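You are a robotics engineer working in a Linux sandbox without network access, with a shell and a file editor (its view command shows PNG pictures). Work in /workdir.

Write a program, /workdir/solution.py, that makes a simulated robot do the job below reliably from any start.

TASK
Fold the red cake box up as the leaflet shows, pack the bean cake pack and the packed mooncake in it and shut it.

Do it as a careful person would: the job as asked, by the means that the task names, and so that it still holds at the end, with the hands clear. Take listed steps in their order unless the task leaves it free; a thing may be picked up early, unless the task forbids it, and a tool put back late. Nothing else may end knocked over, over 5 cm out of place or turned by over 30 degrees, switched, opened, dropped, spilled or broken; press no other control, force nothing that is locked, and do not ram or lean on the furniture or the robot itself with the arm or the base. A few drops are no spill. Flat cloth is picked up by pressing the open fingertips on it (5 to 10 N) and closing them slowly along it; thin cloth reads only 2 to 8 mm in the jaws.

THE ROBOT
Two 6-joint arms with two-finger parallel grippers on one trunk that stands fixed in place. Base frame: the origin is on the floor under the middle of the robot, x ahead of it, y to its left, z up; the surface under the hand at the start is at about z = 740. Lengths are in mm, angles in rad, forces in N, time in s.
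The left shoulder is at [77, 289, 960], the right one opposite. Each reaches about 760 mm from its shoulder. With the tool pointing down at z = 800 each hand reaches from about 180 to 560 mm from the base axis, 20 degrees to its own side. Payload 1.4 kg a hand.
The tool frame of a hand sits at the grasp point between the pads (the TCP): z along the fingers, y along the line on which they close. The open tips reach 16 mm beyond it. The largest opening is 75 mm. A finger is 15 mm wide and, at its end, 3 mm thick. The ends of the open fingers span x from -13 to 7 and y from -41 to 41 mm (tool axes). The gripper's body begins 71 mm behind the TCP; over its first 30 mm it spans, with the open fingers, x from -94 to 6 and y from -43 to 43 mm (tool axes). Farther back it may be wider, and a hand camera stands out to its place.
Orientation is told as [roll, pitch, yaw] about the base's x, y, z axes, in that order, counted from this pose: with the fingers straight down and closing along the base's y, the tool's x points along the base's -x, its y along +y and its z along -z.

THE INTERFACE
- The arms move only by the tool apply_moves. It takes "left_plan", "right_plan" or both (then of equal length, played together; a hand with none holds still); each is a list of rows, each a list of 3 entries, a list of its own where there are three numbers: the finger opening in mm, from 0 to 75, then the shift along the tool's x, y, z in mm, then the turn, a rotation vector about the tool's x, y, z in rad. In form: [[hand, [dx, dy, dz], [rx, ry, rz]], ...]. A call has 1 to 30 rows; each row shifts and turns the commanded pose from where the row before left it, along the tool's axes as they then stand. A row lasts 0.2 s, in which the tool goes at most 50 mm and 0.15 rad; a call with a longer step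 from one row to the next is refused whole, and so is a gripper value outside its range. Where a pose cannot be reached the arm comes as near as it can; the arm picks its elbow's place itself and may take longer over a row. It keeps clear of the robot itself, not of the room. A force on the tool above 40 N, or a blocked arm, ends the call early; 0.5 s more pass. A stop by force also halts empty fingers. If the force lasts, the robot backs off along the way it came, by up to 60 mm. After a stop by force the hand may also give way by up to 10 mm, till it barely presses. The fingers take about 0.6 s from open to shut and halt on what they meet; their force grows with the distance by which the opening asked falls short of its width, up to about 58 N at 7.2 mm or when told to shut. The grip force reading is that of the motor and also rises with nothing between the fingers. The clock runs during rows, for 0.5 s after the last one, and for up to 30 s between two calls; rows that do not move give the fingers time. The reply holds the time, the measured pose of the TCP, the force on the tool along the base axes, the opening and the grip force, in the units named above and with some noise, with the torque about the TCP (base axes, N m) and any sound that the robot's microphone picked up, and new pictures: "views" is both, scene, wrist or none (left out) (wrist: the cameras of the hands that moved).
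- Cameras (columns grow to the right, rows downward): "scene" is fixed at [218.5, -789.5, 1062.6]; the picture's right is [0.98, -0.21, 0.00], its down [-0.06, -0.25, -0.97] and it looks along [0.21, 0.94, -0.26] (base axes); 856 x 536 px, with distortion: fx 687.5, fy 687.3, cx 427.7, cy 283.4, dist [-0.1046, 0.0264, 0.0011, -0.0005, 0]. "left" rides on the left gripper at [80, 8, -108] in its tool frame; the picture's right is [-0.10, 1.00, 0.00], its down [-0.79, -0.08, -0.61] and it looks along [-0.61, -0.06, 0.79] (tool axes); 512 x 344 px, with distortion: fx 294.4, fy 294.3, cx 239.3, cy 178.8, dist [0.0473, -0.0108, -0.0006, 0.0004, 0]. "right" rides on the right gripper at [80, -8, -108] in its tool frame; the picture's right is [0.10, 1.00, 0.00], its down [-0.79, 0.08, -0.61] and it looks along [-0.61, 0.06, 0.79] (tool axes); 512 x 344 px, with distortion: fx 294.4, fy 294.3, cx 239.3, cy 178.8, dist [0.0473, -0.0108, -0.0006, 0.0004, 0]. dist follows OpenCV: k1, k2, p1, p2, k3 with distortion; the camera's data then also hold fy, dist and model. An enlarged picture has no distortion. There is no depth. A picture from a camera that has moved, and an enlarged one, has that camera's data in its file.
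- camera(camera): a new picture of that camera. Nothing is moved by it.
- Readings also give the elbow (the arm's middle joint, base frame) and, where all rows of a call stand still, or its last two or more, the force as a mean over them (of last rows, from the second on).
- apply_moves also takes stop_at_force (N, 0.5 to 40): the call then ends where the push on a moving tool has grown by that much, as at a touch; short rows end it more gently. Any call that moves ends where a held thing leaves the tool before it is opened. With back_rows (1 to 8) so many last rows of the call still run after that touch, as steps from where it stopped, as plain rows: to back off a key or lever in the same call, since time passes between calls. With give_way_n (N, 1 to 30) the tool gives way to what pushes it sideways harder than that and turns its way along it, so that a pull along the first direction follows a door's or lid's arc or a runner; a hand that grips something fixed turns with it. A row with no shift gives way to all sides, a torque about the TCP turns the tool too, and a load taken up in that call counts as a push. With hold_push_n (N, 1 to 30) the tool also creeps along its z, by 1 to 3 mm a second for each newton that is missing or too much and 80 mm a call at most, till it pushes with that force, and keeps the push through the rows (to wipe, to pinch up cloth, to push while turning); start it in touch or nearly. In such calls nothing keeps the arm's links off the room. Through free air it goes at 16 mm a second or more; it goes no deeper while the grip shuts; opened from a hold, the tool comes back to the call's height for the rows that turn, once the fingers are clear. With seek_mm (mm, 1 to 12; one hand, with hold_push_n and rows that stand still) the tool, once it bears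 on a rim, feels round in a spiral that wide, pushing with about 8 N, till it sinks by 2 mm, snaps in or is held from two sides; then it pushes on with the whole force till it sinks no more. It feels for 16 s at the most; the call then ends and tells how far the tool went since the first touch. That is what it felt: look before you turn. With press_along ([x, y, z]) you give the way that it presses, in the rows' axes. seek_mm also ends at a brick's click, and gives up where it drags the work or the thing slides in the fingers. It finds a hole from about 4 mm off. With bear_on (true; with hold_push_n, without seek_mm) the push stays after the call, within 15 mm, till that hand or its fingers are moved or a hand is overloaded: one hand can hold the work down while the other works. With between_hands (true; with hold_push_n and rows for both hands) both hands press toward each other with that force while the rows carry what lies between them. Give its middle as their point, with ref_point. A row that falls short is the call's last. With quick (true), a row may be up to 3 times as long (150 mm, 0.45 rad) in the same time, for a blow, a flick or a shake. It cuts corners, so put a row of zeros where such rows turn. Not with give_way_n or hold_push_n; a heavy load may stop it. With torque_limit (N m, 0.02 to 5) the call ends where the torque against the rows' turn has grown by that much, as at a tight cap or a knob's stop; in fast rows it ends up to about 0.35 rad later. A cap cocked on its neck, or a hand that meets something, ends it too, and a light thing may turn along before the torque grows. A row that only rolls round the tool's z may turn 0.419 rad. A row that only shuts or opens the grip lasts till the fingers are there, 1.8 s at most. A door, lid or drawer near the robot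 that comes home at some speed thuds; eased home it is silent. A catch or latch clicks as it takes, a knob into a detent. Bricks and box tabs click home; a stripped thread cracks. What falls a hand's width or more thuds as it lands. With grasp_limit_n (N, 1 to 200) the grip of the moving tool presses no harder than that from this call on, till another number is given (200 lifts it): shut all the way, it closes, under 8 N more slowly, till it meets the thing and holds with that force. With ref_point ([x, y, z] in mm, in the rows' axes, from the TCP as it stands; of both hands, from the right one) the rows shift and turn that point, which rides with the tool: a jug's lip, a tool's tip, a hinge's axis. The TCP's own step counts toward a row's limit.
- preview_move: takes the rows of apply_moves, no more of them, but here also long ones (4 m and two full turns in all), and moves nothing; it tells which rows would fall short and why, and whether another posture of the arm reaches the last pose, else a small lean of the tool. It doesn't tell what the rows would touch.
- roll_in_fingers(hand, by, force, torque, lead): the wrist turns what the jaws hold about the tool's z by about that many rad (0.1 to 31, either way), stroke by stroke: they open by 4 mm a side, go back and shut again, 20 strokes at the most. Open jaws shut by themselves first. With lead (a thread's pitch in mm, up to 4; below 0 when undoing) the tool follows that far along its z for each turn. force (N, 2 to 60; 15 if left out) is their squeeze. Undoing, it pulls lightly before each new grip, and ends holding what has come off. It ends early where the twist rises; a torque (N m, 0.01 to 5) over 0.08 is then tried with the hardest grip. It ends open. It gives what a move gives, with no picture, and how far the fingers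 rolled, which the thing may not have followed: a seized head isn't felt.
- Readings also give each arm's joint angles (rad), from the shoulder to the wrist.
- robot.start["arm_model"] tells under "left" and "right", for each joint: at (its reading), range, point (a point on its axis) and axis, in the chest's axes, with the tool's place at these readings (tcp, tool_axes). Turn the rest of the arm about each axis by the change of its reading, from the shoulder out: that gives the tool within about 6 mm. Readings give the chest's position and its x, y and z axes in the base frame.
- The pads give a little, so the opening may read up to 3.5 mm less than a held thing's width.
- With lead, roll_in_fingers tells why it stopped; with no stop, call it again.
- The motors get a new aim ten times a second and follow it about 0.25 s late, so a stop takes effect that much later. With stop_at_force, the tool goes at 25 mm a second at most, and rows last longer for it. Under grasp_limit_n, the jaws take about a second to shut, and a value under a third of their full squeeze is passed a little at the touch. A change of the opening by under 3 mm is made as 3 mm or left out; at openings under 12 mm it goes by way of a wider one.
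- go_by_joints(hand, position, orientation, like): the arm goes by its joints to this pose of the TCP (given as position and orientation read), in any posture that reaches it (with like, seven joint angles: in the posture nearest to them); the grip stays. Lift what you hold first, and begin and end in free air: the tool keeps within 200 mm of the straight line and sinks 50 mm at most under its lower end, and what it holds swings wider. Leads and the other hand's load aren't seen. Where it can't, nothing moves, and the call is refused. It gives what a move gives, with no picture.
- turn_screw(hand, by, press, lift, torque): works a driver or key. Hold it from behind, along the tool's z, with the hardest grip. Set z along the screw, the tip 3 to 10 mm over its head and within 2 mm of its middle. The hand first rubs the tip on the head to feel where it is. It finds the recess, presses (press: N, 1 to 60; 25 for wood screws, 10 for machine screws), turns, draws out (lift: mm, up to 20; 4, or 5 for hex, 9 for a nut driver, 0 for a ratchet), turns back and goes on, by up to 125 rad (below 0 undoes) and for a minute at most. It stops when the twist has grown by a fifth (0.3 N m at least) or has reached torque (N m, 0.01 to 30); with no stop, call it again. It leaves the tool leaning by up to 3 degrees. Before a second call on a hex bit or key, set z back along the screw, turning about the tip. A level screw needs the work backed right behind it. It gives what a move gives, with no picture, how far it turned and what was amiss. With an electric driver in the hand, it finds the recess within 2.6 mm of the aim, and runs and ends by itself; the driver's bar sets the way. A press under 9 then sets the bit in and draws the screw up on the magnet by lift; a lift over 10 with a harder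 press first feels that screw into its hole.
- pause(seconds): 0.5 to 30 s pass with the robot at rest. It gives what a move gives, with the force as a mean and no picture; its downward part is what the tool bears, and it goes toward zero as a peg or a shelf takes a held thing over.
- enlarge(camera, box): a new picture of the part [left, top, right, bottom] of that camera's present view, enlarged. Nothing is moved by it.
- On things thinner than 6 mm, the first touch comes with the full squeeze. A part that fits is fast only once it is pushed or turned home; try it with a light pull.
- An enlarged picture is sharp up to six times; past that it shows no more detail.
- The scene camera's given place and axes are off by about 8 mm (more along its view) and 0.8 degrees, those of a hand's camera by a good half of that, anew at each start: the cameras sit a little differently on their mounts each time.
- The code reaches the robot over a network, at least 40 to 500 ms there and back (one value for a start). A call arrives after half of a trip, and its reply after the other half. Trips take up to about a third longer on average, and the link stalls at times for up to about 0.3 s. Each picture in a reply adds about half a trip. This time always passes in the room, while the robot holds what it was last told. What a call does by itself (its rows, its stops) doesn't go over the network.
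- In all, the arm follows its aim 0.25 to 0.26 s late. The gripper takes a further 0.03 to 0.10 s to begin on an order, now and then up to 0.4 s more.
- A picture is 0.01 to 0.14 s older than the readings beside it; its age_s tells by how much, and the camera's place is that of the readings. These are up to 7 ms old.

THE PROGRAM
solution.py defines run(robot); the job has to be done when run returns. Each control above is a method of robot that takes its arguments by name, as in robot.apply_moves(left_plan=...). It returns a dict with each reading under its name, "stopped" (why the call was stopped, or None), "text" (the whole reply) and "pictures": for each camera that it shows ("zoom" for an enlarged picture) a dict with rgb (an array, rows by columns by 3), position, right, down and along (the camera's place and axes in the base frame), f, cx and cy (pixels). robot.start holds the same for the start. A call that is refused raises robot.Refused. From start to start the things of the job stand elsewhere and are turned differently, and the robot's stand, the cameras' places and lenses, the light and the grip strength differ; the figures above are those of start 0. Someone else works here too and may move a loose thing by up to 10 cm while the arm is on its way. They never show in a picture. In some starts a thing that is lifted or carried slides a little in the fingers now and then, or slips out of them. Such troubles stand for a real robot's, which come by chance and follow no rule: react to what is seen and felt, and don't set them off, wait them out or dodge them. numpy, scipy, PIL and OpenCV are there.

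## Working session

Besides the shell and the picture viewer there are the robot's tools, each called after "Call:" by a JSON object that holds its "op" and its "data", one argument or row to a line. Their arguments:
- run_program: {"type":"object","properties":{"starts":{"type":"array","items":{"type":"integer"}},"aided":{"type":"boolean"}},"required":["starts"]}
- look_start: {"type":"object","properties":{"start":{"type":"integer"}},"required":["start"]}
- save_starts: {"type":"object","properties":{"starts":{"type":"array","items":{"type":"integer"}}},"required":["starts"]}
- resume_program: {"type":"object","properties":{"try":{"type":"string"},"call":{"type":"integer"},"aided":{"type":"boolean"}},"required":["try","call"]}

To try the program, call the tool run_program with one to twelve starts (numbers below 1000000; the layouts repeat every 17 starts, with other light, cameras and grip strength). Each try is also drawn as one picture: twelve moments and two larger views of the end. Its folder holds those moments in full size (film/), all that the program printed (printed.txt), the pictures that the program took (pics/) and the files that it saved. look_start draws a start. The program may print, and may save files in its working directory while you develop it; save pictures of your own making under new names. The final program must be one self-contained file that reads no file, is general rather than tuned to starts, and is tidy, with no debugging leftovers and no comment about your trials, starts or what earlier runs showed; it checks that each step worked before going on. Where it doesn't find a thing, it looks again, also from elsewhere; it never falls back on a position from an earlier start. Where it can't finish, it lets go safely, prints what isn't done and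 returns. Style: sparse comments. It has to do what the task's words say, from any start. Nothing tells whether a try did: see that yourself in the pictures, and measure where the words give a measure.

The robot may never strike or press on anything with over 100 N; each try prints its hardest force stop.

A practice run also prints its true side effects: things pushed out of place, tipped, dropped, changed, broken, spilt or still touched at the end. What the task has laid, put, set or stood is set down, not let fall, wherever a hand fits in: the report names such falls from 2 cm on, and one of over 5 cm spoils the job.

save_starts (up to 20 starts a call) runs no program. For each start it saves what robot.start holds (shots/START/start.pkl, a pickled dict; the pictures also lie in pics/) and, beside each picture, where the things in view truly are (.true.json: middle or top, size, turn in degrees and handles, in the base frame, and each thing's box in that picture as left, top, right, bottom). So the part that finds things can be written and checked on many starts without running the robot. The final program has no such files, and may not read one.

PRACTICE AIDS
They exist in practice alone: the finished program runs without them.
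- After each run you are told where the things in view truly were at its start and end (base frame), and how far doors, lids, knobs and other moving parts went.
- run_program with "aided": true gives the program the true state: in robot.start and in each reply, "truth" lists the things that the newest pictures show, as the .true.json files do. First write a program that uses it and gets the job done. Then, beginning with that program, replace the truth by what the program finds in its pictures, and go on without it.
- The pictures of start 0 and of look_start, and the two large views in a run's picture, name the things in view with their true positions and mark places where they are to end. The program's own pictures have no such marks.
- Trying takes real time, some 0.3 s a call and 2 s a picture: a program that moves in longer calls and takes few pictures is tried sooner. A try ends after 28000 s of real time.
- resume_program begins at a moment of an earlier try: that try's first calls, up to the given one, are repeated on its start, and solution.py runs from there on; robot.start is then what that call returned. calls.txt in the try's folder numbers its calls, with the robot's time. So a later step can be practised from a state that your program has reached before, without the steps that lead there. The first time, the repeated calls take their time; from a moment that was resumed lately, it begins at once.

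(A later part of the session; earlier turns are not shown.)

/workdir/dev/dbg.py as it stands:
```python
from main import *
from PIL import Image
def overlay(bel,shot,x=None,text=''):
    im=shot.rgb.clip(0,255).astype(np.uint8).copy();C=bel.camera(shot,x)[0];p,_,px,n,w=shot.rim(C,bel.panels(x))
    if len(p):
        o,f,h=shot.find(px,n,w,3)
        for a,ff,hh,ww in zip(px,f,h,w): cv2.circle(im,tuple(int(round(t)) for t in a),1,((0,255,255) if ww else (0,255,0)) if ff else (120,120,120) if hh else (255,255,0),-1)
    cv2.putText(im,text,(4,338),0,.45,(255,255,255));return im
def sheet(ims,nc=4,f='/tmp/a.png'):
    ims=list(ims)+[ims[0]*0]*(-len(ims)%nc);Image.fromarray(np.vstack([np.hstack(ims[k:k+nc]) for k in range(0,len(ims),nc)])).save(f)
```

```bash
cd /workdir; cat dev/src/f_shut.py dev/src/g_run.py; cat dev/plan.txt; cat dev/mk.py dev/wrap.py dev/build.sh
```

```text
# ---------------------------------------------------------------- shutting

def fold_wing(rig, s, attempt):
    hold_box(rig, -s)
    name, lid = HAND[s] + ' wing', rig.belief['lid']
    turns = [(35, -15, -58), (38, -22, -62), (36, -38, -68), (38, -45, -68)]

    def arc(angle, clear=0, force=0, r=36, up=0):
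        swing = np.interp(angle, [0, 12, 45, 80, 160], [0, 15, 13, 2, -12]) * (force > 0)
        clear += np.interp(angle, [0, 45, 100], [16, 8, 4])
        u, v, z = spot({'back': 89, 'lid': lid + swing, name: angle}, name, 185.6, s * (77 + r), -clear)
        c, sn = cos_sin(np.interp(angle, [0, 10, 25, 60, 90, 180], [10, 45, 65, 75, 90, 180]))
        return Way(sided(s, u, s * v, z + up, *lookup(angle, [0, 60, 120, 165], turns)), -force * np.array([c, s * sn, 0]), 0)

    via = sided(s, 0, 200, 150, 10, -10, -35)
    rig.go({s: [via, arc(0, r=110, up=30), arc(0, 12, r=90), arc(0, 12)]})
    angles = [0, 6, 12, 20, *range(30, 166, 15)]
    rig.work(s, [arc(a, force=np.interp(a, [0, 15, 90, 150], [1, 2.5, 2.5, 4])) for a in angles], 8, step=10)
    beyond = 14 + 8 * attempt
    rig.work(s, Way(shift(rig.planned(s), beyond, -3 * s, -beyond / 3), np.array([5, -s, 0])), 8, step=6)
    rig.go({s: [arc(a) for a in range(130, 69, -15)] + [arc(70, 20), arc(70, 55, up=20), via]}, step=15)
    rig.belief.expect({name: (75, 30), 'lid': (lid, 8)})
    rig.belief.loosen(5, 0.5)
    look(rig, name, 'lid')


def across(u, z, tilt, v, lean):
    """The left hand with its jaws closing along u; tilt leans the wrist toward the front."""
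    return frame(turn([0, -tilt * DEG, 0]), [u, v, z]) @ leaning(LEFT, 0, 0, 0, lean)


def fold_tuck(rig, attempt):
    let_go(rig)
    start, bent = rig.belief['lid'], rig.belief['tuck']

    def at(lid, tuck, opening, r=24, force=0):
        u, _, z = spot({'back': 89, 'lid': lid, 'tuck': tuck}, 'tuck', 249.5 + r, 0)
        return Way(across(u, z, lid + tuck, 36, 30), -force * UP, opening)

    rig.go({LEFT: [pose(0, 170, 280, -60, -15), at(start, bent, 70, 85), at(start, bent, 70)]}, step=20)
    rig.grip(LEFT, 0)
    if 0.5 < rig.gap(LEFT) < 7:
        rig.go({LEFT: [at(-2, angle, 0, force=4) for angle in np.linspace(bent + 5, 80, 4)] + [at(-4, 96 + 4 * attempt, 0, force=4)]})
        rig.go({LEFT: [at(0, 70, 0, force=4), at(0, 50, 0, force=2), at(0, 48, 0)]})
        start, bent = 0, 48
    rig.go({LEFT: [Way(opening=30)] * 2 + [at(start, bent, 30, 85), pose(-40, 170, 280, -60, -15)]})
    rig.belief.expect({'tuck': (bent, 18), 'lid': (start, 6)})
    rig.belief.loosen(6, 0.5)
    look(rig, 'tuck', 'lid')


def close_lid(rig):
    """The jaws straddle the lid's front edge: one finger bends the tuck flap in, the other brings the lid down."""
    def straddle(lid, tuck, tilt, force=0, opening=None, up=0):
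        F = fold({'back': 89, 'lid': lid, 'tuck': tuck})
        low, ridge, normal = apply(F['tuck'], [291.5, 0, -1.5])[::2], apply(F['lid'], [249.5, 0, -1.5])[::2], F['lid'][[0, 2], 2]
        jaws = np.array(cos_sin(tilt))
        opening = opening or min(75, (ridge - low) @ normal / (jaws @ normal))
        return Way(shift(across(*(low + jaws * opening / 2), tilt, 20, 12), z=up), -force * UP, opening)

    def on_lid(lid, force, tilt=0, up=0):
        at = spot({'back': 89, 'lid': lid}, 'lid', 214.6, 0, -1.5)[::2] - 38 * np.array(cos_sin(tilt))
        return Way(shift(across(*at, tilt, 20, 12), z=up), -force * UP, 75)

    lid, tuck = rig.belief['lid'], rig.belief['tuck']
    rig.go({LEFT: [pose(-20, 150, 290, -70, -15), straddle(lid, tuck, 10, 0, 75, 40), straddle(lid, tuck, 0, 0, 75, 10)]})
    rig.go({LEFT: [straddle(8, 75, 0, 2, 75), straddle(14, 95, 0, 3, 75), straddle(20, 115, 0, 3, 60), straddle(25, 122, 0, 3),
                   straddle(35, 122, 3, 3), straddle(45, 122, 10, 3), straddle(55, 122, 17, 3), straddle(62, 120, 22, 3),
                   straddle(68, 114, 22, 3), on_lid(72, 2, 10), on_lid(80, 3), on_lid(88, 3)]}, step=8, smooth=True)
    rig.go({LEFT: on_lid(90, 10)})
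    rig.go({LEFT: [on_lid(90, 0), on_lid(90, 0, up=80)]})
    rig.belief.expect({'lid': (85, 25), 'tuck': (90, 4), 'left wing': (90, 3), 'right wing': (90, 3)})
    rig.belief.loosen(15, 0.5)
    look(rig, 'lid')


def shut_box(rig):
    belief = rig.belief

    def attempt(_):
        for s in (RIGHT, LEFT):
            ensure(rig, f'folding the {HAND[s]} wing', lambda: belief[HAND[s] + ' wing'] > 82, lambda n: fold_wing(rig, s, n))
        ensure(rig, 'bending the tuck flap', lambda: belief['tuck'] > 35, lambda n: fold_tuck(rig, n))
        let_go(rig)
        close_lid(rig)

    ensure(rig, 'shutting the lid', lambda: belief['lid'] > 85, attempt)


def places(rig):
    """Where the box stands for each stage: within reach, on the table, and short of the leaflet."""
    x, y, _ = rig.belief.place
    y, built = np.clip(y, 100, 135), max(x - 30, 400)
    return (min(max(x, min(x + 20, 260)), max(320, x - 70)), y, 0), (max(362, x + 10), y, 0), (built, 115, 0), (built, 60, 0)
if not hasattr(rig,'places'):
    survey(rig);rig.places=places(rig);drag_blank(rig,rig.places[0]);calibrate(rig)
near,far,middle,last=rig.places
fold_box(rig,near,far,middle)
carry_box(rig,RIGHT,last)
shut_box(rig)
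"""python3 dev/mk.py [RUN CALL] ['plan body'] : writes a dev solution.py"""
import sys,os
os.system('sh /workdir/dev/build.sh');a=sys.argv[1:]
ck=(int(a[0]),int(a[1])) if a and a[0].isdigit() else None
body=a[-1] if a and not a[-1].isdigit() else open('/workdir/dev/plan.txt').read()
open('/workdir/solution.py','w').write("import sys; sys.path.insert(0,'/workdir/dev')\nimport wrap,main\nfrom main import *\nlook=wrap.look_\ndef plan(rig):\n"+''.join('    '+l+'\n' for l in body.strip('\n').split('\n'))+f"def run(robot): wrap.run(robot,plan,{ck})\n")
"""dev wrapper: counts calls, logs estimate vs truth, saves shots and checkpoints"""
import sys,os,pickle,glob,traceback,time,copy
import main
from main import *
np.set_printoptions(precision=1,suppress=True,linewidth=200)
TR={'front wall':'front','back wall':'back','lid':'lid','tuck flap':'tuck'}
for w in('left','right'): TR.update({w+' front ear':w+' front ear',w+' back ear':w+' back ear',w+' lid wing':w+' wing',w+' outer wall':w+' outer',w+' wall top':w+' top',w+' inner wall':w+' inner'})
def short(n): return n if ' ' not in n else n[0]+(''.join(x[0] for x in n.split()[1:]) if 'ear' in n else n.split()[1][:3])
class G: n=0;truth={};log=None;k=0;rig=None;t=0;mock=False
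def where(n=3): return '>'.join([f.name for f in traceback.extract_stack() if f.filename.endswith('main.py') and f.name not in('<lambda>','ensure','held','go','work','send','fold_box','run','build_side','attempt','shut_box')][-n:])
def log(*a):
    print(G.n,*a,file=G.log,flush=True)
class Proxy:
    def __init__(s,r): s.r=r;s.start=r.start;s.Refused=r.Refused
    def __getattr__(s,k):
        def f(**kw):
            r=getattr(s.r,k)(**kw);G.n+=1;G.t=r.get('time',G.t)
            if k=='apply_moves':
                G.truth={}
                if r.get('heard') or r['stopped'] or any('out of reach' in x for x in r): log('   !!',where(),r.get('heard'),r['stopped'],[f'{a} {b}' for a,b in r.items() if 'out of reach' in a])
            G.truth.update({t['name']:t for t in r.get('truth',[])});return r
        return f
def true_angles(T): return {TR[n[13:]]:t['now'] for n,t in T.items() if 'now' in t and n[13:] in TR}
def report(b,T):
    t=T.get('red cake box');A=true_angles(T);o=f'{b.place.round()}'
    if t:
        o+=f" d{(b.place-[*t['centre'][:2],(t['yaw']+270)%360-180]).round()}"+(f" tilt{t['tilt']}" if t['tilt'] else '')
    if abs(b.x[TILT])>1.5: o+=f' T{b.x[TILT]:.0f}'
    o=o.replace('.','')
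    for n in CREASES:
        e=b[n];a=A.get(n)
        if abs(e)>2.5 or (a and abs(a)>2.5): o+=f' {short(n)}:{e:.0f}'+(f'~{b.sd(n):.0f}' if b.sd(n)>2 else '')+('?' if a is None else f'({a:.0f})' if abs(a-e)>2.5 else '')
    return o
_see=Belief.see
def see(b,shots,*a,**k):
    pre=b.x.copy(),b.P.astype(np.float64).copy(),dict(b.last_q);t=time.time();ok=_see(b,shots,*a,**k);G.k+=1
    S=[]
    for s in shots: c=copy.copy(s);c.rgb=cv2.imencode('.png',s.rgb.round().clip(0,255).astype(np.uint8))[1];S.append(c)
    pickle.dump(dict(pre=pre,post=b.x,shots=S,a=a,k=k,truth=G.truth,where=where(),ok=ok,n=G.n),open(f'see_{G.n:04d}_{G.k:03d}.pkl','wb'))
    h,d,_=np.sum(b.support(shots,b.x),1)
    log(where(),''.join(HAND[s.s][0] for s in shots),'' if ok else 'NO',f'{h:.0f}/{d:.0f}',report(b,G.truth),f'{time.time()-t:.0f}s');return ok
_look=main.look
def look_(rig,*c,**k):
    r=_look(rig,*c,**k);checkpoint(rig);return r
def checkpoint(rig):
    if G.mock: return
    d={k:v for k,v in rig.__dict__.items() if k!='robot'};d['reply']={k:v for k,v in rig.reply.items() if k not in('pictures',)}
    pickle.dump(d,open(f'ck_{G.n:04d}.pkl','wb'))
_go=Rig.go
def go(rig,ways,*a,**k):
    try: _go(rig,ways,*a,**k)
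    finally:
        if not G.mock: print(G.n,where(),*[f'{HAND[s][0]}{rig.tip(s)[:3,3].round()} w{rig.planned(s)[:3,3].round()} F{-rig.box[:3,:3].T@rig.reply[HAND[s]+"_force"]} o{rig.gap(s)}' for s in ways],file=G.moves,flush=True)
def load(robot,ck):
    run,n=ck;f=glob.glob(f'/workdir/runs/{run:03d}*/ck_{n:04d}.pkl')[0]
    rig=Rig.__new__(Rig);rig.__dict__.update(pickle.load(open(f,'rb')));rig.robot=robot;G.n=n
    d=max(np.abs(np.subtract(rig.reply[h+'_position'],robot.start[h+'_position'])).max() for h in HAND.values() if h+'_position' in robot.start) if 'left_position' in robot.start and not G.mock else 0
    if d>3: print('replay differs',d)
    return rig
def run(robot,plan,ck=None):
    G.log=open('log.txt','w');G.moves=open('moves.txt','w');G.n=G.k=0;t=time.time()
    if not G.mock: Belief.see=see
    main.look=look_;Rig.go=go;robot=Proxy(robot)
    rig=G.rig=load(robot,ck) if ck else Rig(robot)
    if not G.mock: pickle.dump(rig.belief,open('belief0.pkl','wb'))
    try: plan(rig)
    except Trouble as e: print('TROUBLE',e,[f.name for f in traceback.extract_tb(e.__traceback__)][2:])
    print('calls',G.n,'t',G.t,'real',round(time.time()-t))
cat /workdir/dev/src/*.py > /workdir/dev/main.py
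```

```bash
cd /workdir; grep -n "def " dev/steps.py; sed -n '/^def hold/,/^def /p' dev/steps.py; sed -n '/^def pack/,/^def /p' dev/steps.py; cat dev/mock2.py; cat dev/replay.py
```

```text
5:def cs(a): return np.cos(np.radians(a)),np.sin(np.radians(a))
6:def mp(s,u,v,z,yaw=0,pitch=0,roll=0): return pose(u,s*v,z,s*yaw,pitch,s*roll)
7:def mv(s,u,v,z): return np.array([u,s*v,z],float)
8:def sh(M,u=0,v=0,z=0): return T(np.eye(3),[u,v,z])@M
9:def work(b,h,L,N=12,k=.5,**kw):
13:def look(b,tag='',mock=None):
19:def hp(s,u,v,z,lean=30,yaw=-90): return mp(s,u,v,z,yaw,-lean)
20:def press(b,h,M,N=12,views='scene',**o):
22:def drag(b,x,y,yaw,v=125,N=8,u=0):
30:def edge_lift(b,h,p,out,L,yaw,name,amax=50,fp=6,ft=2,lean=8,pitch=0,op=75,N=12):
33:    def at(r,z): return T(R,P+r*out+z*UPV)@O
34:    def now(): q=(b.tip(h)@Oi)[:3,3]-P;return np.array([q@out,q[2]])
38:    def arc(a,d=0):
42:def wing_lift(b):
47:def lid_arc(a,r=135,v=55,F=1.2):
49:def raise_lid(b,top=60):
58:def slide(b,x,y,N=8):
62:def front_crease(b,top=60):
64:    def arc(t,a,F=0,r=90,v=58):
71:def front_wall(b,v=45,top=152):
73:    def arc(a,F=2.5):
86:def back_wall(b,top=152):
88:    def arc(a,F=1.1,v=60,r=162,G=0):
103:def ear(b,s,f,emax=160):
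106:    def arc(e,d=5,F=0,r=45,dz=0,E=None):
114:def side_pt(s,o,be,r,d=3,u=-22):
117:def side_lift(b,s):
120:def side_roll(b,s,u=-22,pi=-18,R=19):
122:    def at(o,t,i,r,roll,op=0,F=0,G=0,d=3):
125:    def W(L,tag,**k): work(b,h,L,N=8,k=.8,**k);b.tell(tag,h)
134:def tab(x,X,Y): return [np.interp(x,X,y) for y in np.array(Y,float).T]
135:def hold(b,s,v=46,N=8):
139:def nudge(b,s):
141:    def at(a,v=112,r=135): c,sn=cs(a);return mp(s,61.5+r*c+6,v,r*sn,20,0,-50)
144:def side_seat(b,s,u=-22,pi=-18):
154:def release(b,s):
156:def flatten(b):
157:    def at(w,l,d=5): return pose(*pt({'back':88,'lid':l,'lwing':w},'lwing',198,122,d),20,0,-50)
161:def carry(b,s,x,y,yaw):
164:def item(b,name):
168:def pack(b,name,at,w,sym,v,shove,lean=25):
192:def wing(b,s,wmax=165,a=56):
194:    def arc(w,d=0,F=0,r=36,dz=0,E=None):
207:def across(s,p,tilt,v,lean=0):
210:def tuck(b,s,v=36,d=24,lean=30,N=4):
212:    def at(l,t,op,dd=d,F=0,tilt=None,E=None):
221:def shut(b,s,v=20,lean=12):
223:    def at(l,t,tilt,d=42,F=0,op=None,up=0):
232:    def on(l,F,tilt=0,r=85):
def hold(b,s,v=46,N=8):
    h=HAND[s];M=hp(s,-61.5,v,38,35)
    b.go(**{h:[(sh(M,0,s*30,70),None,50),sh(M,0,s*18,34),M]},step=15)
    b.go(**{h:[(None,None,0)]*4});b.go(**{h:[(sh(M,z=-1),-N*UPV)]},views='scene');b.ang['front']=90;b.tell('held',h);print(b.last[h+'_opening'],b.last[h+'_finger_force'])
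def nudge(b,s):
def pack(b,name,at,w,sym,v,shove,lean=25):
    h='right'
    for back,z in((70,130),(50,70)):
        x,y,a=at;a=(a+sym/2-10)%sym-sym/2+10;d=np.array(cs(a))
        b.go(right=[(sh(pose(x,y,z,a,-5),*(-back*d)),None,75)],views='both');at=item(b,name) or at
    for i in range(3):
        x,y,a=at;a=(a+sym/2-10)%sym-sym/2+10
        P=sh(pose(x,y,0,a,-lean),*(5*np.array(cs(a))))
        b.go(right=[sh(P,z=60),sh(P,z=35)],views='both');at=item(b,name) or at;print('hover',at)
        if np.hypot(at[0]-x,at[1]-y)>5: continue
        b.go(right=[sh(P,z=12),(P,-2*UPV)],step=10,views='both');z0=b.tip(h)[2,3];at=item(b,name) or at;print('low',at)
        if np.hypot(at[0]-x,at[1]-y)<10: break
        b.go(right=sh(P,z=60))
    b.go(right=[sh(P,z=z0+5)]*2)
    for i in range(4):
        o=b.last['right_opening'];b.go(right=[(None,None,0)]*3,kw=dict(grasp_limit_n=6));print(b.last['right_opening'],b.last['right_finger_force'],end=' | ')
        if o-b.last['right_opening']<.5: break
    print(z0,b.tip(h)[:3,3])
    Q=pose(9,v,z0+8,0,-lean)
    b.go(right=[sh(P,z=100),sh(Q,-25,z=100)],views='both');print(b.last['right_opening'],item(b,name))
    b.go(right=[sh(Q,-12,z=60),sh(Q,z=15),Q,(sh(Q,z=-3),-1.5*UPV)],step=10,views='both');b.tell('down',h);print(item(b,name));z1=b.tip(h)[2,3]
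    Q=pose(9,v,z1+2,0,-lean);b.go(right=[Q]+[(None,None,w+9)]*4)
    if shove: Q=pose(9,v+shove,z1+13,0,-lean,17);b.go(right=[Q],step=5,rstep=.05)
    b.go(right=[Q@T(np.eye(3),[0,0,-40]),sh(Q@T(np.eye(3),[0,0,-40]),-15,z=70)],views='both',kw=dict(grasp_limit_n=200));print(item(b,name));look(b,'packed')
def wing(b,s,wmax=165,a=56):
"""python3 dev/mock2.py START... : kinematic dry run of solution.py (new code)"""
import sys,os,pickle,json,glob,runpy,traceback; sys.path.insert(0,'/workdir/dev')
os.system('sh /workdir/dev/build.sh')
import kin,boxm,wrap,main
from main import *
src=open('/workdir/dev/mock.py').read();ns={'np':np};exec(src[src.index('def handpts'):src.index('WARN={}')],ns);handpts,parts=ns['handpts'],ns['parts']
OLD={n:wrap.short(n).replace('win','wing').replace('inn','in') for n in CREASES}
def where():
    F=[f for f in traceback.extract_stack() if f.filename.endswith('main.py') and f.name not in('<lambda>','ensure','held','go','work','send','advance','grip','press_on')]
    return ' '.join(f'{f.name}:{f.lineno}' for f in F[-2 if F[-1].name in('look','lift_edge','shove','let_go') else -1:])
def warn(k,v,big=False):
    k=(where(),k);WARN[k]=(max if big else min)(WARN.get(k,v),v)
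class Mock:
    class Refused(Exception): pass
    def __init__(s,n):
        s.start=pickle.load(open(f'/workdir/shots/{n}/start.pkl','rb'));s.K={h:kin.Kin(s.start,HAND[h]) for h in HAND};s.tr={};s.t=0
        for f in glob.glob(f'/workdir/shots/{n}/pics/*.true.json'): s.tr.update({t['name']:t for t in json.load(open(f))['things']})
    def apply_moves(s,left_plan=None,right_plan=None,**kw):
        rig=wrap.G.rig;L=dict(s.start,stopped=None,heard='click' if 'roll_side' in where() else None);s.t+=.5+.2*len(left_plan or right_plan);L['time']=s.t
        cmd=dict(rig.aim);q={h:rig.state[h][0] for h in HAND};op=dict(rig.opening)
        for i in range(len(left_plan or right_plan)):
            for h,p in ((1,left_plan),(-1,right_plan)):
                if p: cmd[h]=cmd[h]@frame(turn(p[i][2]),p[i][1]);op[h]=p[i][0];assert 0<=op[h]<=75
                P,r=handpts(op[h]);P=apply(cmd[h],P);d=(np.hypot(np.maximum(P[:,0]-166,0),np.maximum(P[:,2]-835,0))-r).min()
                if d<15 and p: warn(HAND[h][0]+' body',round(d))
                q[h]=s.K[h].ik(cmd[h],q[h],12 if i==0 else 4)[0]
            a,b=[parts(s.K[h],q[h],op[h]) for h in HAND]
            d,m,n=min((np.linalg.norm(a[m][0][:,None]-b[n][0],axis=2).min()-a[m][1]-b[n][1],m,n) for m in a for n in b)
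            if d<int(os.environ.get('D',30)): warn(m+'-'+n,round(d))
        for h,n in HAND.items():
            qq=rig.state[h][0];M=rig.belief.arms[h].tool(qq);j=np.zeros(7);j[JOINTS]=qq
            L.update({n+'_position':M[:3,3],n+'_orientation':kin.R2rpy(M[:3,:3]),n+'_joint angles':j,n+'_opening':max(op[h],getattr(rig,'mock_gap',2) if h==-1 else 2),n+'_force':np.zeros(3),n+'_wrist_torque':np.zeros(3)})
        return L
_adv=Rig.advance
def advance(rig,s,state,goal,force):
    r=_adv(rig,s,state,goal,force);M=rig.belief.arms[s].tool(r[0])@TIP;d=np.linalg.norm(turn_of(M[:3,:3].T@goal[:3,:3]))/DEG;e=np.linalg.norm(M[:3,3]-goal[:3,3])
    if d>int(os.environ.get('L',6)): warn(HAND[s][0]+' lean',round(d),1)
    if e>3: warn(HAND[s][0]+' miss',round(e),1)
    if os.environ.get('C') and not force.any():
        for (a,n),d in boxm.clear(m.K[s],r[0],rig.opening[s],rig.box,{OLD[c]:rig.belief[c] for c in CREASES}).items():
            if d<(0 if a in('tip','fing') else 6) and (n!='table' or a not in('tip','fing')): warn(f'{HAND[s][0]} {a}-{n}',round(d))
    return r
Rig.advance=advance;Rig.shoot=lambda r,hands=HAND:[];Belief.see_fingertips=lambda b,s:None;wrap.G.mock=True;main.ARM_MEAN[:]=0
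def see(b,shots,search=None):
    b.P[78:,78:]=np.eye(len(CREASES));return True
Belief.see=see
def find(b,shots): t=m.tr['red cake box'];b.x[BOX[[0,1,5]]]=*t['centre'][:2],t['yaw']+90;return True
Belief.find_blank=find
_ex=Belief.expect
def expect(b,C):
    _ex(b,{n:({70:85,75:90,85:90}.get(v,v) if type(v)==int else v,sd) for n,(v,sd) in C.items()})
Belief.expect=expect
if os.path.exists('/workdir/dev/mock_items.py'): exec(open('/workdir/dev/mock_items.py').read())
os.makedirs('/tmp/mock',exist_ok=True);os.chdir('/tmp/mock')
for n in sys.argv[1:]:
    WARN={};m=Mock(int(n));print('== start',n,m.tr['red cake box']['centre'])
    try: runpy.run_path('/workdir/solution.py')['run'](m)
    except Exception as e: print('FAIL',[f'{f.name}:{f.lineno}' for f in traceback.extract_tb(e.__traceback__)[3:]],repr(e))
    W={}
    for (w,k),v in WARN.items(): W.setdefault(w,[]).append(f'{k} {v}')
    for w,L in W.items(): print('!!',w,'|',', '.join(L))
"""python3 dev/replay.py RUN CALL... : refit saved looks; overlays to /tmp/a.png"""
import sys,os,glob,pickle,time;sys.path.insert(0,'/workdir/dev');os.system('sh /workdir/dev/build.sh')
import wrap
from dbg import *
def load(run,f):
    d=pickle.load(open(f,'rb'));b=pickle.load(open(os.path.dirname(f)+'/belief0.pkl','rb'));b.x,b.P,b.last_q=d['pre']
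    for s in d['shots']: s.rgb=cv2.imdecode(s.rgb,1).astype(np.float32)
    return b,d
def files(run,calls):
    R=glob.glob(f'/workdir/runs/{int(run):03d}*')[0]
    return [sorted(glob.glob(f'{R}/see_{int(c):04d}*'))[0] for c in calls] if calls else sorted(glob.glob(f'{R}/see_*'))
if __name__=='__main__':
    ims=[]
    for f in files(sys.argv[1],sys.argv[2:]):
        b,d=load(sys.argv[1],f);t=time.time()
        if os.environ.get('OLD'): b.x=d['post'];ok=d['ok']
        else: ok=b.see(d['shots'],(130,35) if 'look' in d['where'] else None)
        h,n,sc=np.sum(b.support(d['shots'],b.x),1);print(d['n'],d['where'],ok,f'{h:.0f}/{n:.0f} {sc:.0f}',wrap.report(b,d['truth']),f'{time.time()-t:.0f}s')
        ims+=[overlay(b,s,text=f"{d['n']} {HAND[s.s]}") for s in d['shots']]
    sheet(ims[:12],2 if len(ims)<5 else 3 if len(ims)==6 else 4)
```

```bash
cd /workdir; cat runs/084_start1/log.txt | cut -c1-260; grep -n "hold_box" runs/084_start1/moves.txt | cut -c1-200 | head -40
```

```text
169 carry_box>hold_box>look lr  438/485 [376 114  -0] d[  1 -10  -1] front:88 back:87 lfe:-21 lbe:-22 lwin:23 rfe:-21 rbe:-21? 1s
173 carry_box>look lr  436/479 [398 115  -0] d[ 2 -9 -1] front:88 back:86 lfe:-21 lbe:-22 lwin:23 rfe:-21 rbe:-21? 0s
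179 fold_ear>look lr  354/412 [396 117  -0] d[ 0 -7 -1] front:89 back:76 lfe:-21 lbe:-22 lwin:23 rfe:-21 rbe:90(86) 3s
185 fold_ear>look lr  361/399 [397 116  -0] d[ 1 -9 -1] front:89 back:75 lfe:-21 lbe:-22 lwin:23 rfe:90~3 rbe:90(86) 3s
188 bend_side>lift_edge>glance r  73/121 [396 117  -0] d[ 0 -8 -1] front:90 back:75 lfe:-21 lbe:-22 lwin:23? rfe:90~3 rbe:90(86) 0s
195 bend_side>look lr  361/399 [397 118  -0] d[-0 -7 -1] front:90 back:75 lfe:-21 lbe:-22 lwin:23 rfe:91~2 rbe:89(86) rinn:22~4? 1s
198 bend_side>look lr  325/350 [397 118  -0] d[-0 -7 -1] front:90 back:75 lfe:-21 lbe:-22 lwin:23 rfe:91 rbe:89(86) rinn:22~3? 0s
201 bend_side>look lr  375/423 [397 117  -0] d[-0 -8 -1] front:90 back:75 lfe:-20 lbe:-22 lwin:23 rfe:91 rbe:89(86) rinn:21~3(15) 0s
204 bend_side>look lr  321/361 [397 118  -0] d[-0 -7 -1] front:90 back:75 lfe:-20 lbe:-22 lwin:23? rfe:91 rbe:89(86) rtop:1~3(7) rinn:21~3(15) 0s
211 nudge_back>look lr  401/436 [397 118  -0] d[-0 -7 -1] front:90 back:90 lfe:-20 lbe:-22 lwin:23 rfe:91 rbe:89(86) rinn:21~3? 1s
218    !! roll_side None stopped in row 6 (right hand): the held thing left the tool; the commanded pose is now the measured one []
222    !! roll_side click, click None []
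231 roll_side>look lr  385/441 [400 117  -0] d[ 2 -8 -1] front:90 back:88 lfe:-23~2 lbe:-22 lwin:23 rfe:90~2 rbe:90~2? rout:90 rtop:90(93) rinn:90(86) 3s
238 hold_box>look lr  400/504 [398 116  -0] d[-2 -9 -1] front:90 back:88 lfe:-22 lbe:-22? lwin:23 rfe:90~2 rbe:90~2 rout:89 rtop:90(93) rinn:98~2(86) 3s
244 flatten_wing>look lr  404/513 [398 116  -0] d[-3 -9 -0] front:90 back:88 lid:-3 lfe:-22 lbe:-22? lwin:-6 rfe:90~2 rbe:90~2 rout:89 rtop:90(93) rinn:98~2(86) 2s
250 fold_ear>look lr  399/483 [398 114  -1] d[ -3 -11  -1] front:90 back:89 lid:-3 lfe:-21 lbe:83(80) lwin:-5? rfe:90~2 rbe:90~2 rout:89 rtop:90(93) rinn:98~2(86) 4s
256 fold_ear>look lr  427/517 [399 115  -0] d[ -1 -10  -1] front:90 back:89 lid:-3 lfe:92~2(89) lbe:83(80) lwin:-5? rfe:90~2 rbe:90~2 rout:89 rtop:90(93) rinn:98~2(86) 3s
259 bend_side>lift_edge>glance l  71/85 [399 114  -0] d[ -1 -11  -1] front:90 back:89 lid:-3? lfe:92~2 lbe:83(80) lwin:-5? rfe:90~2 rbe:90~2 rout:89 rtop:90(93) rinn:98~2(86) 0s
266 bend_side>look lr  424/513 [399 113  -0] d[ -2 -12  -1] front:90 back:88 lid:-3 lfe:92 lbe:83(80) lwin:-5? linn:23~4? rfe:90~2 rbe:90~2 rout:89 rtop:90(93) rinn:98~2(86) 1s
269 bend_side>look lr  409/497 [399 114  -0] d[ -2 -11  -1] front:90 back:89 lid:-3 lfe:92 lbe:83(80) lwin:-5 linn:21~3? rfe:90~2 rbe:90~2 rout:89 rtop:90(93) rinn:98~2(86) 0s
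272 bend_side>look lr  330/427 [400 114  -0] d[ -1 -11  -1] front:90 back:88 lid:-3 lfe:92 lbe:83(80) lwin:-5 linn:21~3? rfe:90 rbe:90~2 rout:89 rtop:89(93) rinn:98~2(86) 0s
275 bend_side>look lr  354/426 [400 114  -0] d[ -1 -11  -1] front:90 back:88 lid:-3? lfe:91 lbe:83? lwin:-5 ltop:2~3(13) linn:21~3(9) rfe:90 rbe:90~2 rout:89 rtop:89(93) rinn:98(86) 0s
283    !! roll_side click, click stopped in row 6 (left hand): the held thing left the tool; the commanded pose is now the measured one []
296 roll_side>look lr  402/514 [401 116  -0] d[ -0 -10  -1] front:89 back:89 lid:-2 lfe:90~2 lbe:90~2? lwin:-5? lout:92? ltop:90 linn:90~2 rfe:90 rbe:90~2 rout:89 rtop:89(93) rinn:98(86) 1s
300 carry_box>look lr  396/520 [400  64   1] d[-2 -8 -1] front:89 back:89 lid:-2 lfe:90~2 lbe:90~2? lwin:-5? lout:92? ltop:90 linn:90~2 rfe:90 rbe:90~2 rout:89 rtop:89(93) rinn:98(86) 0s
308 fold_wing>hold_box>look lr  733/925 [433   0   0] d[-3 -8 -1] front:90 back:89? lfe:89 lbe:89? lwin:-5 lout:92? ltop:90~2 linn:90~2? rfe:90 rbe:90~2 rout:89 rtop:89(93) rinn:99(86) 3s
314 fold_wing>hold_box>look lr  419/563 [432  -2   0] d[ -3 -10  -1] tilt1 front:90 back:89 lfe:89 lbe:73~5(90) lwin:-5 lout:92(90) ltop:90 linn:101~3(89) rfe:90~2 rbe:90~2? rout:89? rtop:89(93) rinn:99(86) 4s
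321 fold_wing>look lr  468/632 [433  -1   1] d[ -5 -10  -2] front:90 back:89 lfe:89 lbe:71~4(90) lwin:-5 lout:92(90) ltop:90 linn:101~2(89) rfe:90~2 rbe:90~2? rwin:86? rout:89? rtop:88(93) rinn:100(87) 4s
329 fold_wing>hold_box>look lr  726/929 [445  67   7] d[ -3 -10  -1] front:90 back:89? lfe:88 lbe:84(90) lwin:-5 lout:92(90) ltop:90 linn:96~2(89) rfe:90 rbe:90~2? rwin:86(80) rout:89? rtop:89(92) rinn:100? 6s
335 fold_wing>hold_box>look lr  412/539 [444  65   7] d[ -3 -11  -1] front:90 back:89 lfe:87 lbe:85? lwin:-5? lout:92? ltop:90 linn:96~2(89) rfe:90 rbe:90~2 rwin:86(80) rout:89 rtop:89(92) rinn:100(87) 2s
342 fold_wing>look lr  467/614 [444  65   6] d[-5 -9 -1] front:90 back:89 lfe:87 lbe:85? lwin:87? lout:92? ltop:90 linn:96~2(89) rfe:90 rbe:90~2 rwin:86(80) rout:89 rtop:88(92) rinn:100(87) 3s
351 fold_tuck>look lr  761/954 [446  59   6] d[-4 -8 -1] front:90? back:89? tuck:45 lfe:87(90) lbe:85? lwin:87(82) lout:92(90) ltop:90 linn:96~2(89) rfe:90 rbe:90~2 rwin:85(80) rout:90 rtop:88(92) rinn:100(87) 3s
359 close_lid>look lr NO 69/977 [446  59   6] d[65 -2 -4] front:90? back:89? lid:85~25(11) tuck:90~4(66) lfe:87? lbe:85(90) lwin:90~3(82) lout:92(90) ltop:90 linn:96~2(89) rfe:90 rbe:90~2? rwin:90~3(81) rout:90 rtop:88(92) rinn:100(87) 21s
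362 close_lid>look lr  649/886 [382  52   9] d[ 1 -9 -1] front:87? back:88? lid:119(11) tuck:89~3(66) lfe:87? lbe:85(90) lwin:91(82) lout:92(90) ltop:90~2 linn:96~2(89) rfe:90? rbe:90~2 rwin:91(81) rout:90 rtop:88~8(92) rinn:99~9(87) 21s
1:164 carry_box>hold_box l[-63.  45.  37.] w[-62.  46.  38.] F[-0.5 -1.1 -1.2] o50.0
2:165 carry_box>hold_box>grip l[-63.  45.  37.] w[-62.  46.  38.] F[ 0.7  0.5 -4.1] o2.0
3:166 carry_box>hold_box l[-63.  46.  36.] w[-62.  46.  37.] F[ -0.1  -1.9 -12.5] o2.0
4:167 carry_box>hold_box>look r[ -66. -185.  216.] w[ -70. -187.  213.] F[-1.9 -1.9 -0.5] o74.5
47:232 hold_box>let_go l[-71. 186. 213.] w[-69. 187. 213.] F[-0.1  0.1  1. ] o74.8
48:233 hold_box r[-62. -47.  39.] w[-61. -46.  38.] F[ 1.9  2.4 -1.7] o50.0
49:234 hold_box>grip r[-61. -46.  40.] w[-61. -46.  38.] F[ 0.4  1.  -0.8] o2.4
50:235 hold_box r[-62. -46.  40.] w[-62. -46.  37.] F[ -0.3  -0.4 -11.6] o2.4
51:236 hold_box>look l[-70. 186. 214.] w[-70. 187. 213.] F[-0.8  0.1  1. ] o74.8
94:301 fold_wing>hold_box>let_go r[ -71. -190.  213.] w[ -70. -188.  214.] F[ 0.4  0.4 -0.5] o74.8
95:302 fold_wing>hold_box l[-24.  30.  68.] w[-62.  46.  38.] F[  2.7  -3.6 -12.9] o50.0
96:303 fold_wing>hold_box>grip l[-57.  44.  36.] w[-62.  46.  38.] F[-0.1 -0.3 -1. ] o0.0
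97:304 fold_wing>hold_box l[-78.  63.  17.] w[-62.  46.  37.] F[ 0.9  0.5 -0.1] o0.0
98:305 fold_wing>hold_box>let_go l[-69. 187. 216.] w[-70. 187. 213.] F[ 1.9 -1.3  1.3] o74.8
99:306 fold_wing>hold_box>look l[-69. 188. 216.] w[-70. 187. 213.] F[-1.1 -0.7  0.3] o74.8 r[ -71. -189.  212.] w[ -70. -187.  213.] F[ 0.8 -0.   0.6] o74.8
100:309 fold_wing>hold_box l[-61.  47.  38.] w[-62.  46.  38.] F[ 0.3 -0.9 -0.5] o49.6
101:310 fold_wing>hold_box>grip l[-61.  47.  38.] w[-62.  46.  38.] F[ 0.3 -1.7 -3.7] o2.0
102:311 fold_wing>hold_box l[-60.  48.  38.] w[-62.  46.  37.] F[ -0.5  -2.4 -11.6] o2.0
103:312 fold_wing>hold_box>look r[ -72. -191.  213.] w[ -70. -187.  213.] F[ 0.1 -0.2  0.9] o74.8
109:322 fold_wing>hold_box>let_go l[-70. 187. 212.] w[-69. 187. 214.] F[ 2.1 -0.1  1.8] o75.1
110:323 fold_wing>hold_box r[-38. -35.  66.] w[-61. -46.  38.] F[  4.7   5.4 -13. ] o49.6
111:324 fold_wing>hold_box>grip r[-57. -46.  39.] w[-61. -46.  38.] F[-0.1  0.9 -0.9] o0.0
112:325 fold_wing>hold_box r[-83. -70.  12.] w[-62. -46.  37.] F[ 1.2  1.2 -1.2] o0.0
113:326 fold_wing>hold_box>let_go r[ -70. -188.  216.] w[ -70. -188.  214.] F[ 0.1 -0.2 -0.3] o75.1
114:327 fold_wing>hold_box>look l[-69. 187. 214.] w[-70. 187. 213.] F[-0.2  0.2 -0.7] o75.1 r[ -70. -189.  216.] w[ -70. -187.  213.] F[1.2 0.5 0.8] o75.1
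115:330 fold_wing>hold_box r[-62. -47.  38.] w[-61. -46.  38.] F[ 0.8 -0.  -2.2] o50.0
116:331 fold_wing>hold_box>grip r[-61. -48.  38.] w[-61. -46.  38.] F[ 1.2  1.7 -4. ] o2.0
117:332 fold_wing>hold_box r[-61. -49.  38.] w[-62. -46.  37.] F[  0.9   0.8 -12. ] o2.0
118:333 fold_wing>hold_box>look l[-68. 188. 214.] w[-70. 187. 213.] F[-3.4  1.3 -1.6] o75.1
```

```bash
cd /workdir; sed -n '154,156p;192,238p' dev/steps.py; grep -n "fold_wing\|fold_tuck\|close_lid" runs/084_start1/moves.txt | grep -v hold_box | cut -c1-200; cat dev/dbg.py
```

```text
def release(b,s):
    h=HAND[s];M=b.want(h);b.go(**{h:[(None,None,30)]*3+[sh(M,0,s*12,42),sh(M,0,s*80,90)]})
def flatten(b):
def wing(b,s,wmax=165,a=56):
    h=HAND[s];n=h[0]+'wing';w0=b.ang.get(n,0);l0=b.ang.get('lid',-8)
    def arc(w,d=0,F=0,r=36,dz=0,E=None):
        l=l0+np.interp(w,[0,12,45,80,160],[0,15,13,2,-12])*(F>0);A={'back':89,'lid':l,n:w}
        p=pt(A,n,129.6+a,s*(77+r),-d-np.interp(w,[0,45,100],[16,8,4]));c,sn=cs(np.interp(w,[0,10,25,60,90,180],[10,45,65,75,90,180]))
        return mp(s,p[0],s*p[1],p[2]+dz,*tab(w,*WO)),mv(s,-c,-sn,0)*F,0,{n:max(w,w0) if E is None else E,'lid':l}
    b.go(**{h:[arc(0,0,r=110,dz=30),arc(0,12,r=90),arc(0,12)]},views='scene')
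    for L in ((0,6,12,20),(30,45),(60,75,90),range(105,wmax+1,15)):
        work(b,h,[arc(e,F=np.interp(e,[0,15,90,150],[1,2.5,2.5,4])) for e in L],N=8,step=10,views='both');b.tell(f'{L[-1]} {b.want(h)[:3,3]}',h)
    M=b.want(h)
    for d in (6,12,18,24,30):
        if b.ang[n]>166 and not base2.MOCK: break
        work(b,h,[(sh(M,d,-s*3,-d/3),mv(s,5,-1,0),0,{'lid':-20-d,n:170})],N=8,step=10,views='both');b.tell(f'+{d}',h)
    b.go(**{h:[arc(e,E=max(e,85)) for e in range(130,69,-15)]+[arc(70,20,E=85)[0],arc(70,55,dz=20)[0]]},step=15,views='scene');b.tell('rest',h)
WO=([0,60,120,165],[(35,-15,-58),(38,-22,-62),(36,-38,-68),(38,-45,-68)])
def across(s,p,tilt,v,lean=0):
    """jaws along u; tilt: the wrist leans toward the front; lean: toward its own side"""
    return T(rv([0,np.radians(-tilt),0])@hp(s,0,0,0,lean)[:3,:3],[p[0],s*v,p[1]])
def tuck(b,s,v=36,d=24,lean=30,N=4):
    h=HAND[s];l0=b.ang.get('lid',-3)
    def at(l,t,op,dd=d,F=0,tilt=None,E=None):
        A={'back':89,'lid':l,'tuck':t};p=pt(A,'tuck',249.5+dd,0)
        return across(s,p[[0,2]],l+t if tilt is None else tilt,v,lean),-F*UPV,op,E or A
    b.go(**{h:[(pose(20,s*170,280,-45*s,-10,0),None,70),at(l0,0,70,85,tilt=10),at(l0,0,70,tilt=l0)]},step=20,views='both')
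    b.go(**{h:[(None,None,0)]*3},kw=dict(grasp_limit_n=200));b.tell('pinched',h);print(b.last[h+'_opening'])
    b.go(**{h:[at(l0,5,0,F=N),at(-2,30,0,F=N),at(-2,55,0,F=N)]},views='scene');b.tell('55',h)
    b.go(**{h:[at(-2,80,0,F=N),at(-4,TM,0,F=N)]},views='both');b.tell('max',h)
    b.go(**{h:[at(0,70,0,F=N),at(0,50,0,F=N/2),at(0,48,0)]});b.go(**{h:[(None,None,30)]*2+[at(0,48,30,85)]},views='scene');b.tell('rest',h)
TM=96
def shut(b,s,v=20,lean=12):
    h=HAND[s];l0=b.ang.get('lid',0);t0=b.ang.get('tuck',58)
    def at(l,t,tilt,d=42,F=0,op=None,up=0):
        A={'back':89,'lid':l,'tuck':t};p=pt(A,'tuck',249.5+d,0,-1.5)[[0,2]];j=np.array(cs(tilt))
        q=pt(A,'lid',249.5,0,-1.5)[[0,2]];n=frames(A)['lid'][[0,2],2]
        o=op or min(75,(q-p)@n/(j@n))
        return sh(across(s,p+j*o/2,tilt,v,lean),z=up),-F*UPV,o,A
    b.go(**{h:[at(l0,t0,10,op=75,up=40),at(l0,t0,0,op=75,up=10)]},views='both')
    b.go(**{h:[at(8,75,0,F=2,op=75),at(14,95,0,F=3,op=75),at(20,115,0,F=3,op=60),at(25,122,0,F=3)]},step=8,smooth=True,views='scene');b.tell('ridge',h)
    b.go(**{h:[at(35,122,3,F=3),at(45,122,10,F=3),at(55,122,17,F=3)]},step=8,smooth=True,views='both');b.tell('55',h)
    b.go(**{h:[at(62,120,22,F=3),at(68,114,22,F=3)]},step=8,smooth=True,views='both');b.tell('68',h)
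    def on(l,F,tilt=0,r=85):
        A={'back':89,'lid':l,'tuck':95};p=pt(A,'lid',129.6+r,0,-1.5)[[0,2]]
        return across(s,p-np.array(cs(tilt))*38,tilt,v,lean),-F*UPV,75,A
    b.go(**{h:[on(72,2,10),on(80,3),on(88,3)]},step=8,smooth=True,views='both');b.tell('88',h)
    b.go(**{h:[on(90,10)]},views='both');b.tell('pressed',h)
    b.go(**{h:[on(90,0),sh(on(90,0)[0],z=80)]},views='both');b.tell('left',h)
    look(b)
104:315 fold_wing r[  91. -116.  126.] w[  93. -113.  125.] F[ 2.4  0.4 -1.7] o0.0
105:316 fold_wing r[ 68. -50. 131.] w[ 64. -43. 127.] F[ 3.1  1.7 -1.4] o0.0 l[-61.  48.  38.] w[-62.  48.  37.] F[  1.6  -2.1 -12.2] o2.0
106:317 fold_wing r[ 83. -47. 129.] w[ 78. -40. 122.] F[ 4.8  0.5 -0.7] o0.0 l[-61.  48.  38.] w[-62.  48.  37.] F[ -1.4   0.1 -11.8] o2.0
107:318 fold_wing r[  -3. -203.  150.] w[  -0. -200.  151.] F[ 3.  -0.9  0.4] o0.0
108:319 fold_wing>look r[ -71. -189.  215.] w[ -70. -187.  213.] F[-1.1  0.5 -0.5] o75.1
119:336 fold_wing l[ 98. 119. 124.] w[ 92. 113. 125.] F[-0.7 -2.2 -0.8] o0.0
120:337 fold_wing l[ 69.  46. 132.] w[ 63.  43. 127.] F[ 3.1 -1.6 -1.5] o0.0 r[-62. -46.  38.] w[-60. -44.  37.] F[ -0.1   0.5 -10.4] o2.0
121:338 fold_wing l[ 85.  43. 129.] w[ 77.  40. 122.] F[ 3.8 -0.2 -0.3] o0.0 r[-62. -45.  39.] w[-60. -44.  37.] F[ -0.9  -0.2 -11.6] o2.0
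122:339 fold_wing l[  3. 199. 149.] w[  1. 200. 150.] F[ 0.1 -0.6 -0.1] o0.0
123:340 fold_wing>look l[-67. 188. 215.] w[-70. 187. 213.] F[-3.   0.2 -0.7] o75.1
124:343 fold_tuck>let_go r[ -72. -190.  215.] w[ -70. -188.  214.] F[-0.4  0.3 -0.2] o74.8
125:344 fold_tuck l[ 67.  36. 210.] w[ 67.  36. 212.] F[-2.2  1.  -0.4] o70.0
126:345 fold_tuck>grip l[ 67.  34. 210.] w[ 67.  36. 212.] F[-2.1  0.9  0.3] o2.0
127:346 fold_tuck l[ 49.  36. 185.] w[ 49.  36. 189.] F[ 1.8 -1.8 -3.8] o2.0
128:347 fold_tuck l[ 47.  41. 202.] w[ 47.  36. 206.] F[ 1.2 -0.1 -0.7] o2.0
129:348 fold_tuck l[-37. 172. 280.] w[-39. 170. 280.] F[-0.1  0.8 -0.5] o30.3
130:349 fold_tuck>look l[-65. 188. 215.] w[-70. 187. 213.] F[-1.7  0.6 -0.8] o75.1 r[ -72. -188.  215.] w[ -70. -187.  213.] F[ 1.7  0.2 -0.1] o74.8
131:352 close_lid l[ 72.  22. 233.] w[ 73.  21. 230.] F[-1.4  2.1 -1. ] o75.1
132:354 close_lid l[-33.  15. 106.] w[-60.  20.  76.] F[  0.7  -1.5 -15.4] o75.1
133:355 close_lid l[-26.  17. 104.] w[-60.  20.  73.] F[  1.9  -3.8 -19.8] o75.1
134:356 close_lid l[-57.  23. 150.] w[-60.  19. 153.] F[1.  0.1 1.1] o75.1
135:357 close_lid>look l[-66. 188. 214.] w[-70. 187. 213.] F[-0.3  0.7 -0.2] o75.1 r[ -70. -190.  215.] w[ -70. -187.  213.] F[0.9 0.3 0.3] o74.8
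136:360 close_lid>look l[ 36. 210. 228.] w[ 36. 209. 227.] F[-1.3  0.7 -1.9] o75.1 r[  34. -212.  227.] w[  36. -209.  227.] F[3.8 0.5 2. ] o74.8
137:363 close_lid>look l[-70. 188. 216.] w[-70. 187. 214.] F[-1.7 -0.  -1.1] o75.1 r[ -71. -187.  213.] w[ -70. -187.  213.] F[-3.  -0.  -0.6] o74.8
from main import *
from PIL import Image
def overlay(bel,shot,x=None,text=''):
    im=shot.rgb.clip(0,255).astype(np.uint8).copy();C=bel.camera(shot,x)[0];p,_,px,n,w=shot.rim(C,bel.panels(x))
    if len(p):
        o,f,h=shot.find(px,n,w,3)
        for a,ff,hh,ww in zip(px,f,h,w): cv2.circle(im,tuple(int(round(t)) for t in a),1,((0,255,255) if ww else (0,255,0)) if ff else (120,120,120) if hh else (255,255,0),-1)
    cv2.putText(im,text,(4,338),0,.45,(255,255,255));return im
def sheet(ims,nc=4,f='/tmp/a.png'):
    ims=list(ims)+[ims[0]*0]*(-len(ims)%nc);Image.fromarray(np.vstack([np.hstack(ims[k:k+nc]) for k in range(0,len(ims),nc)])).save(f)
```

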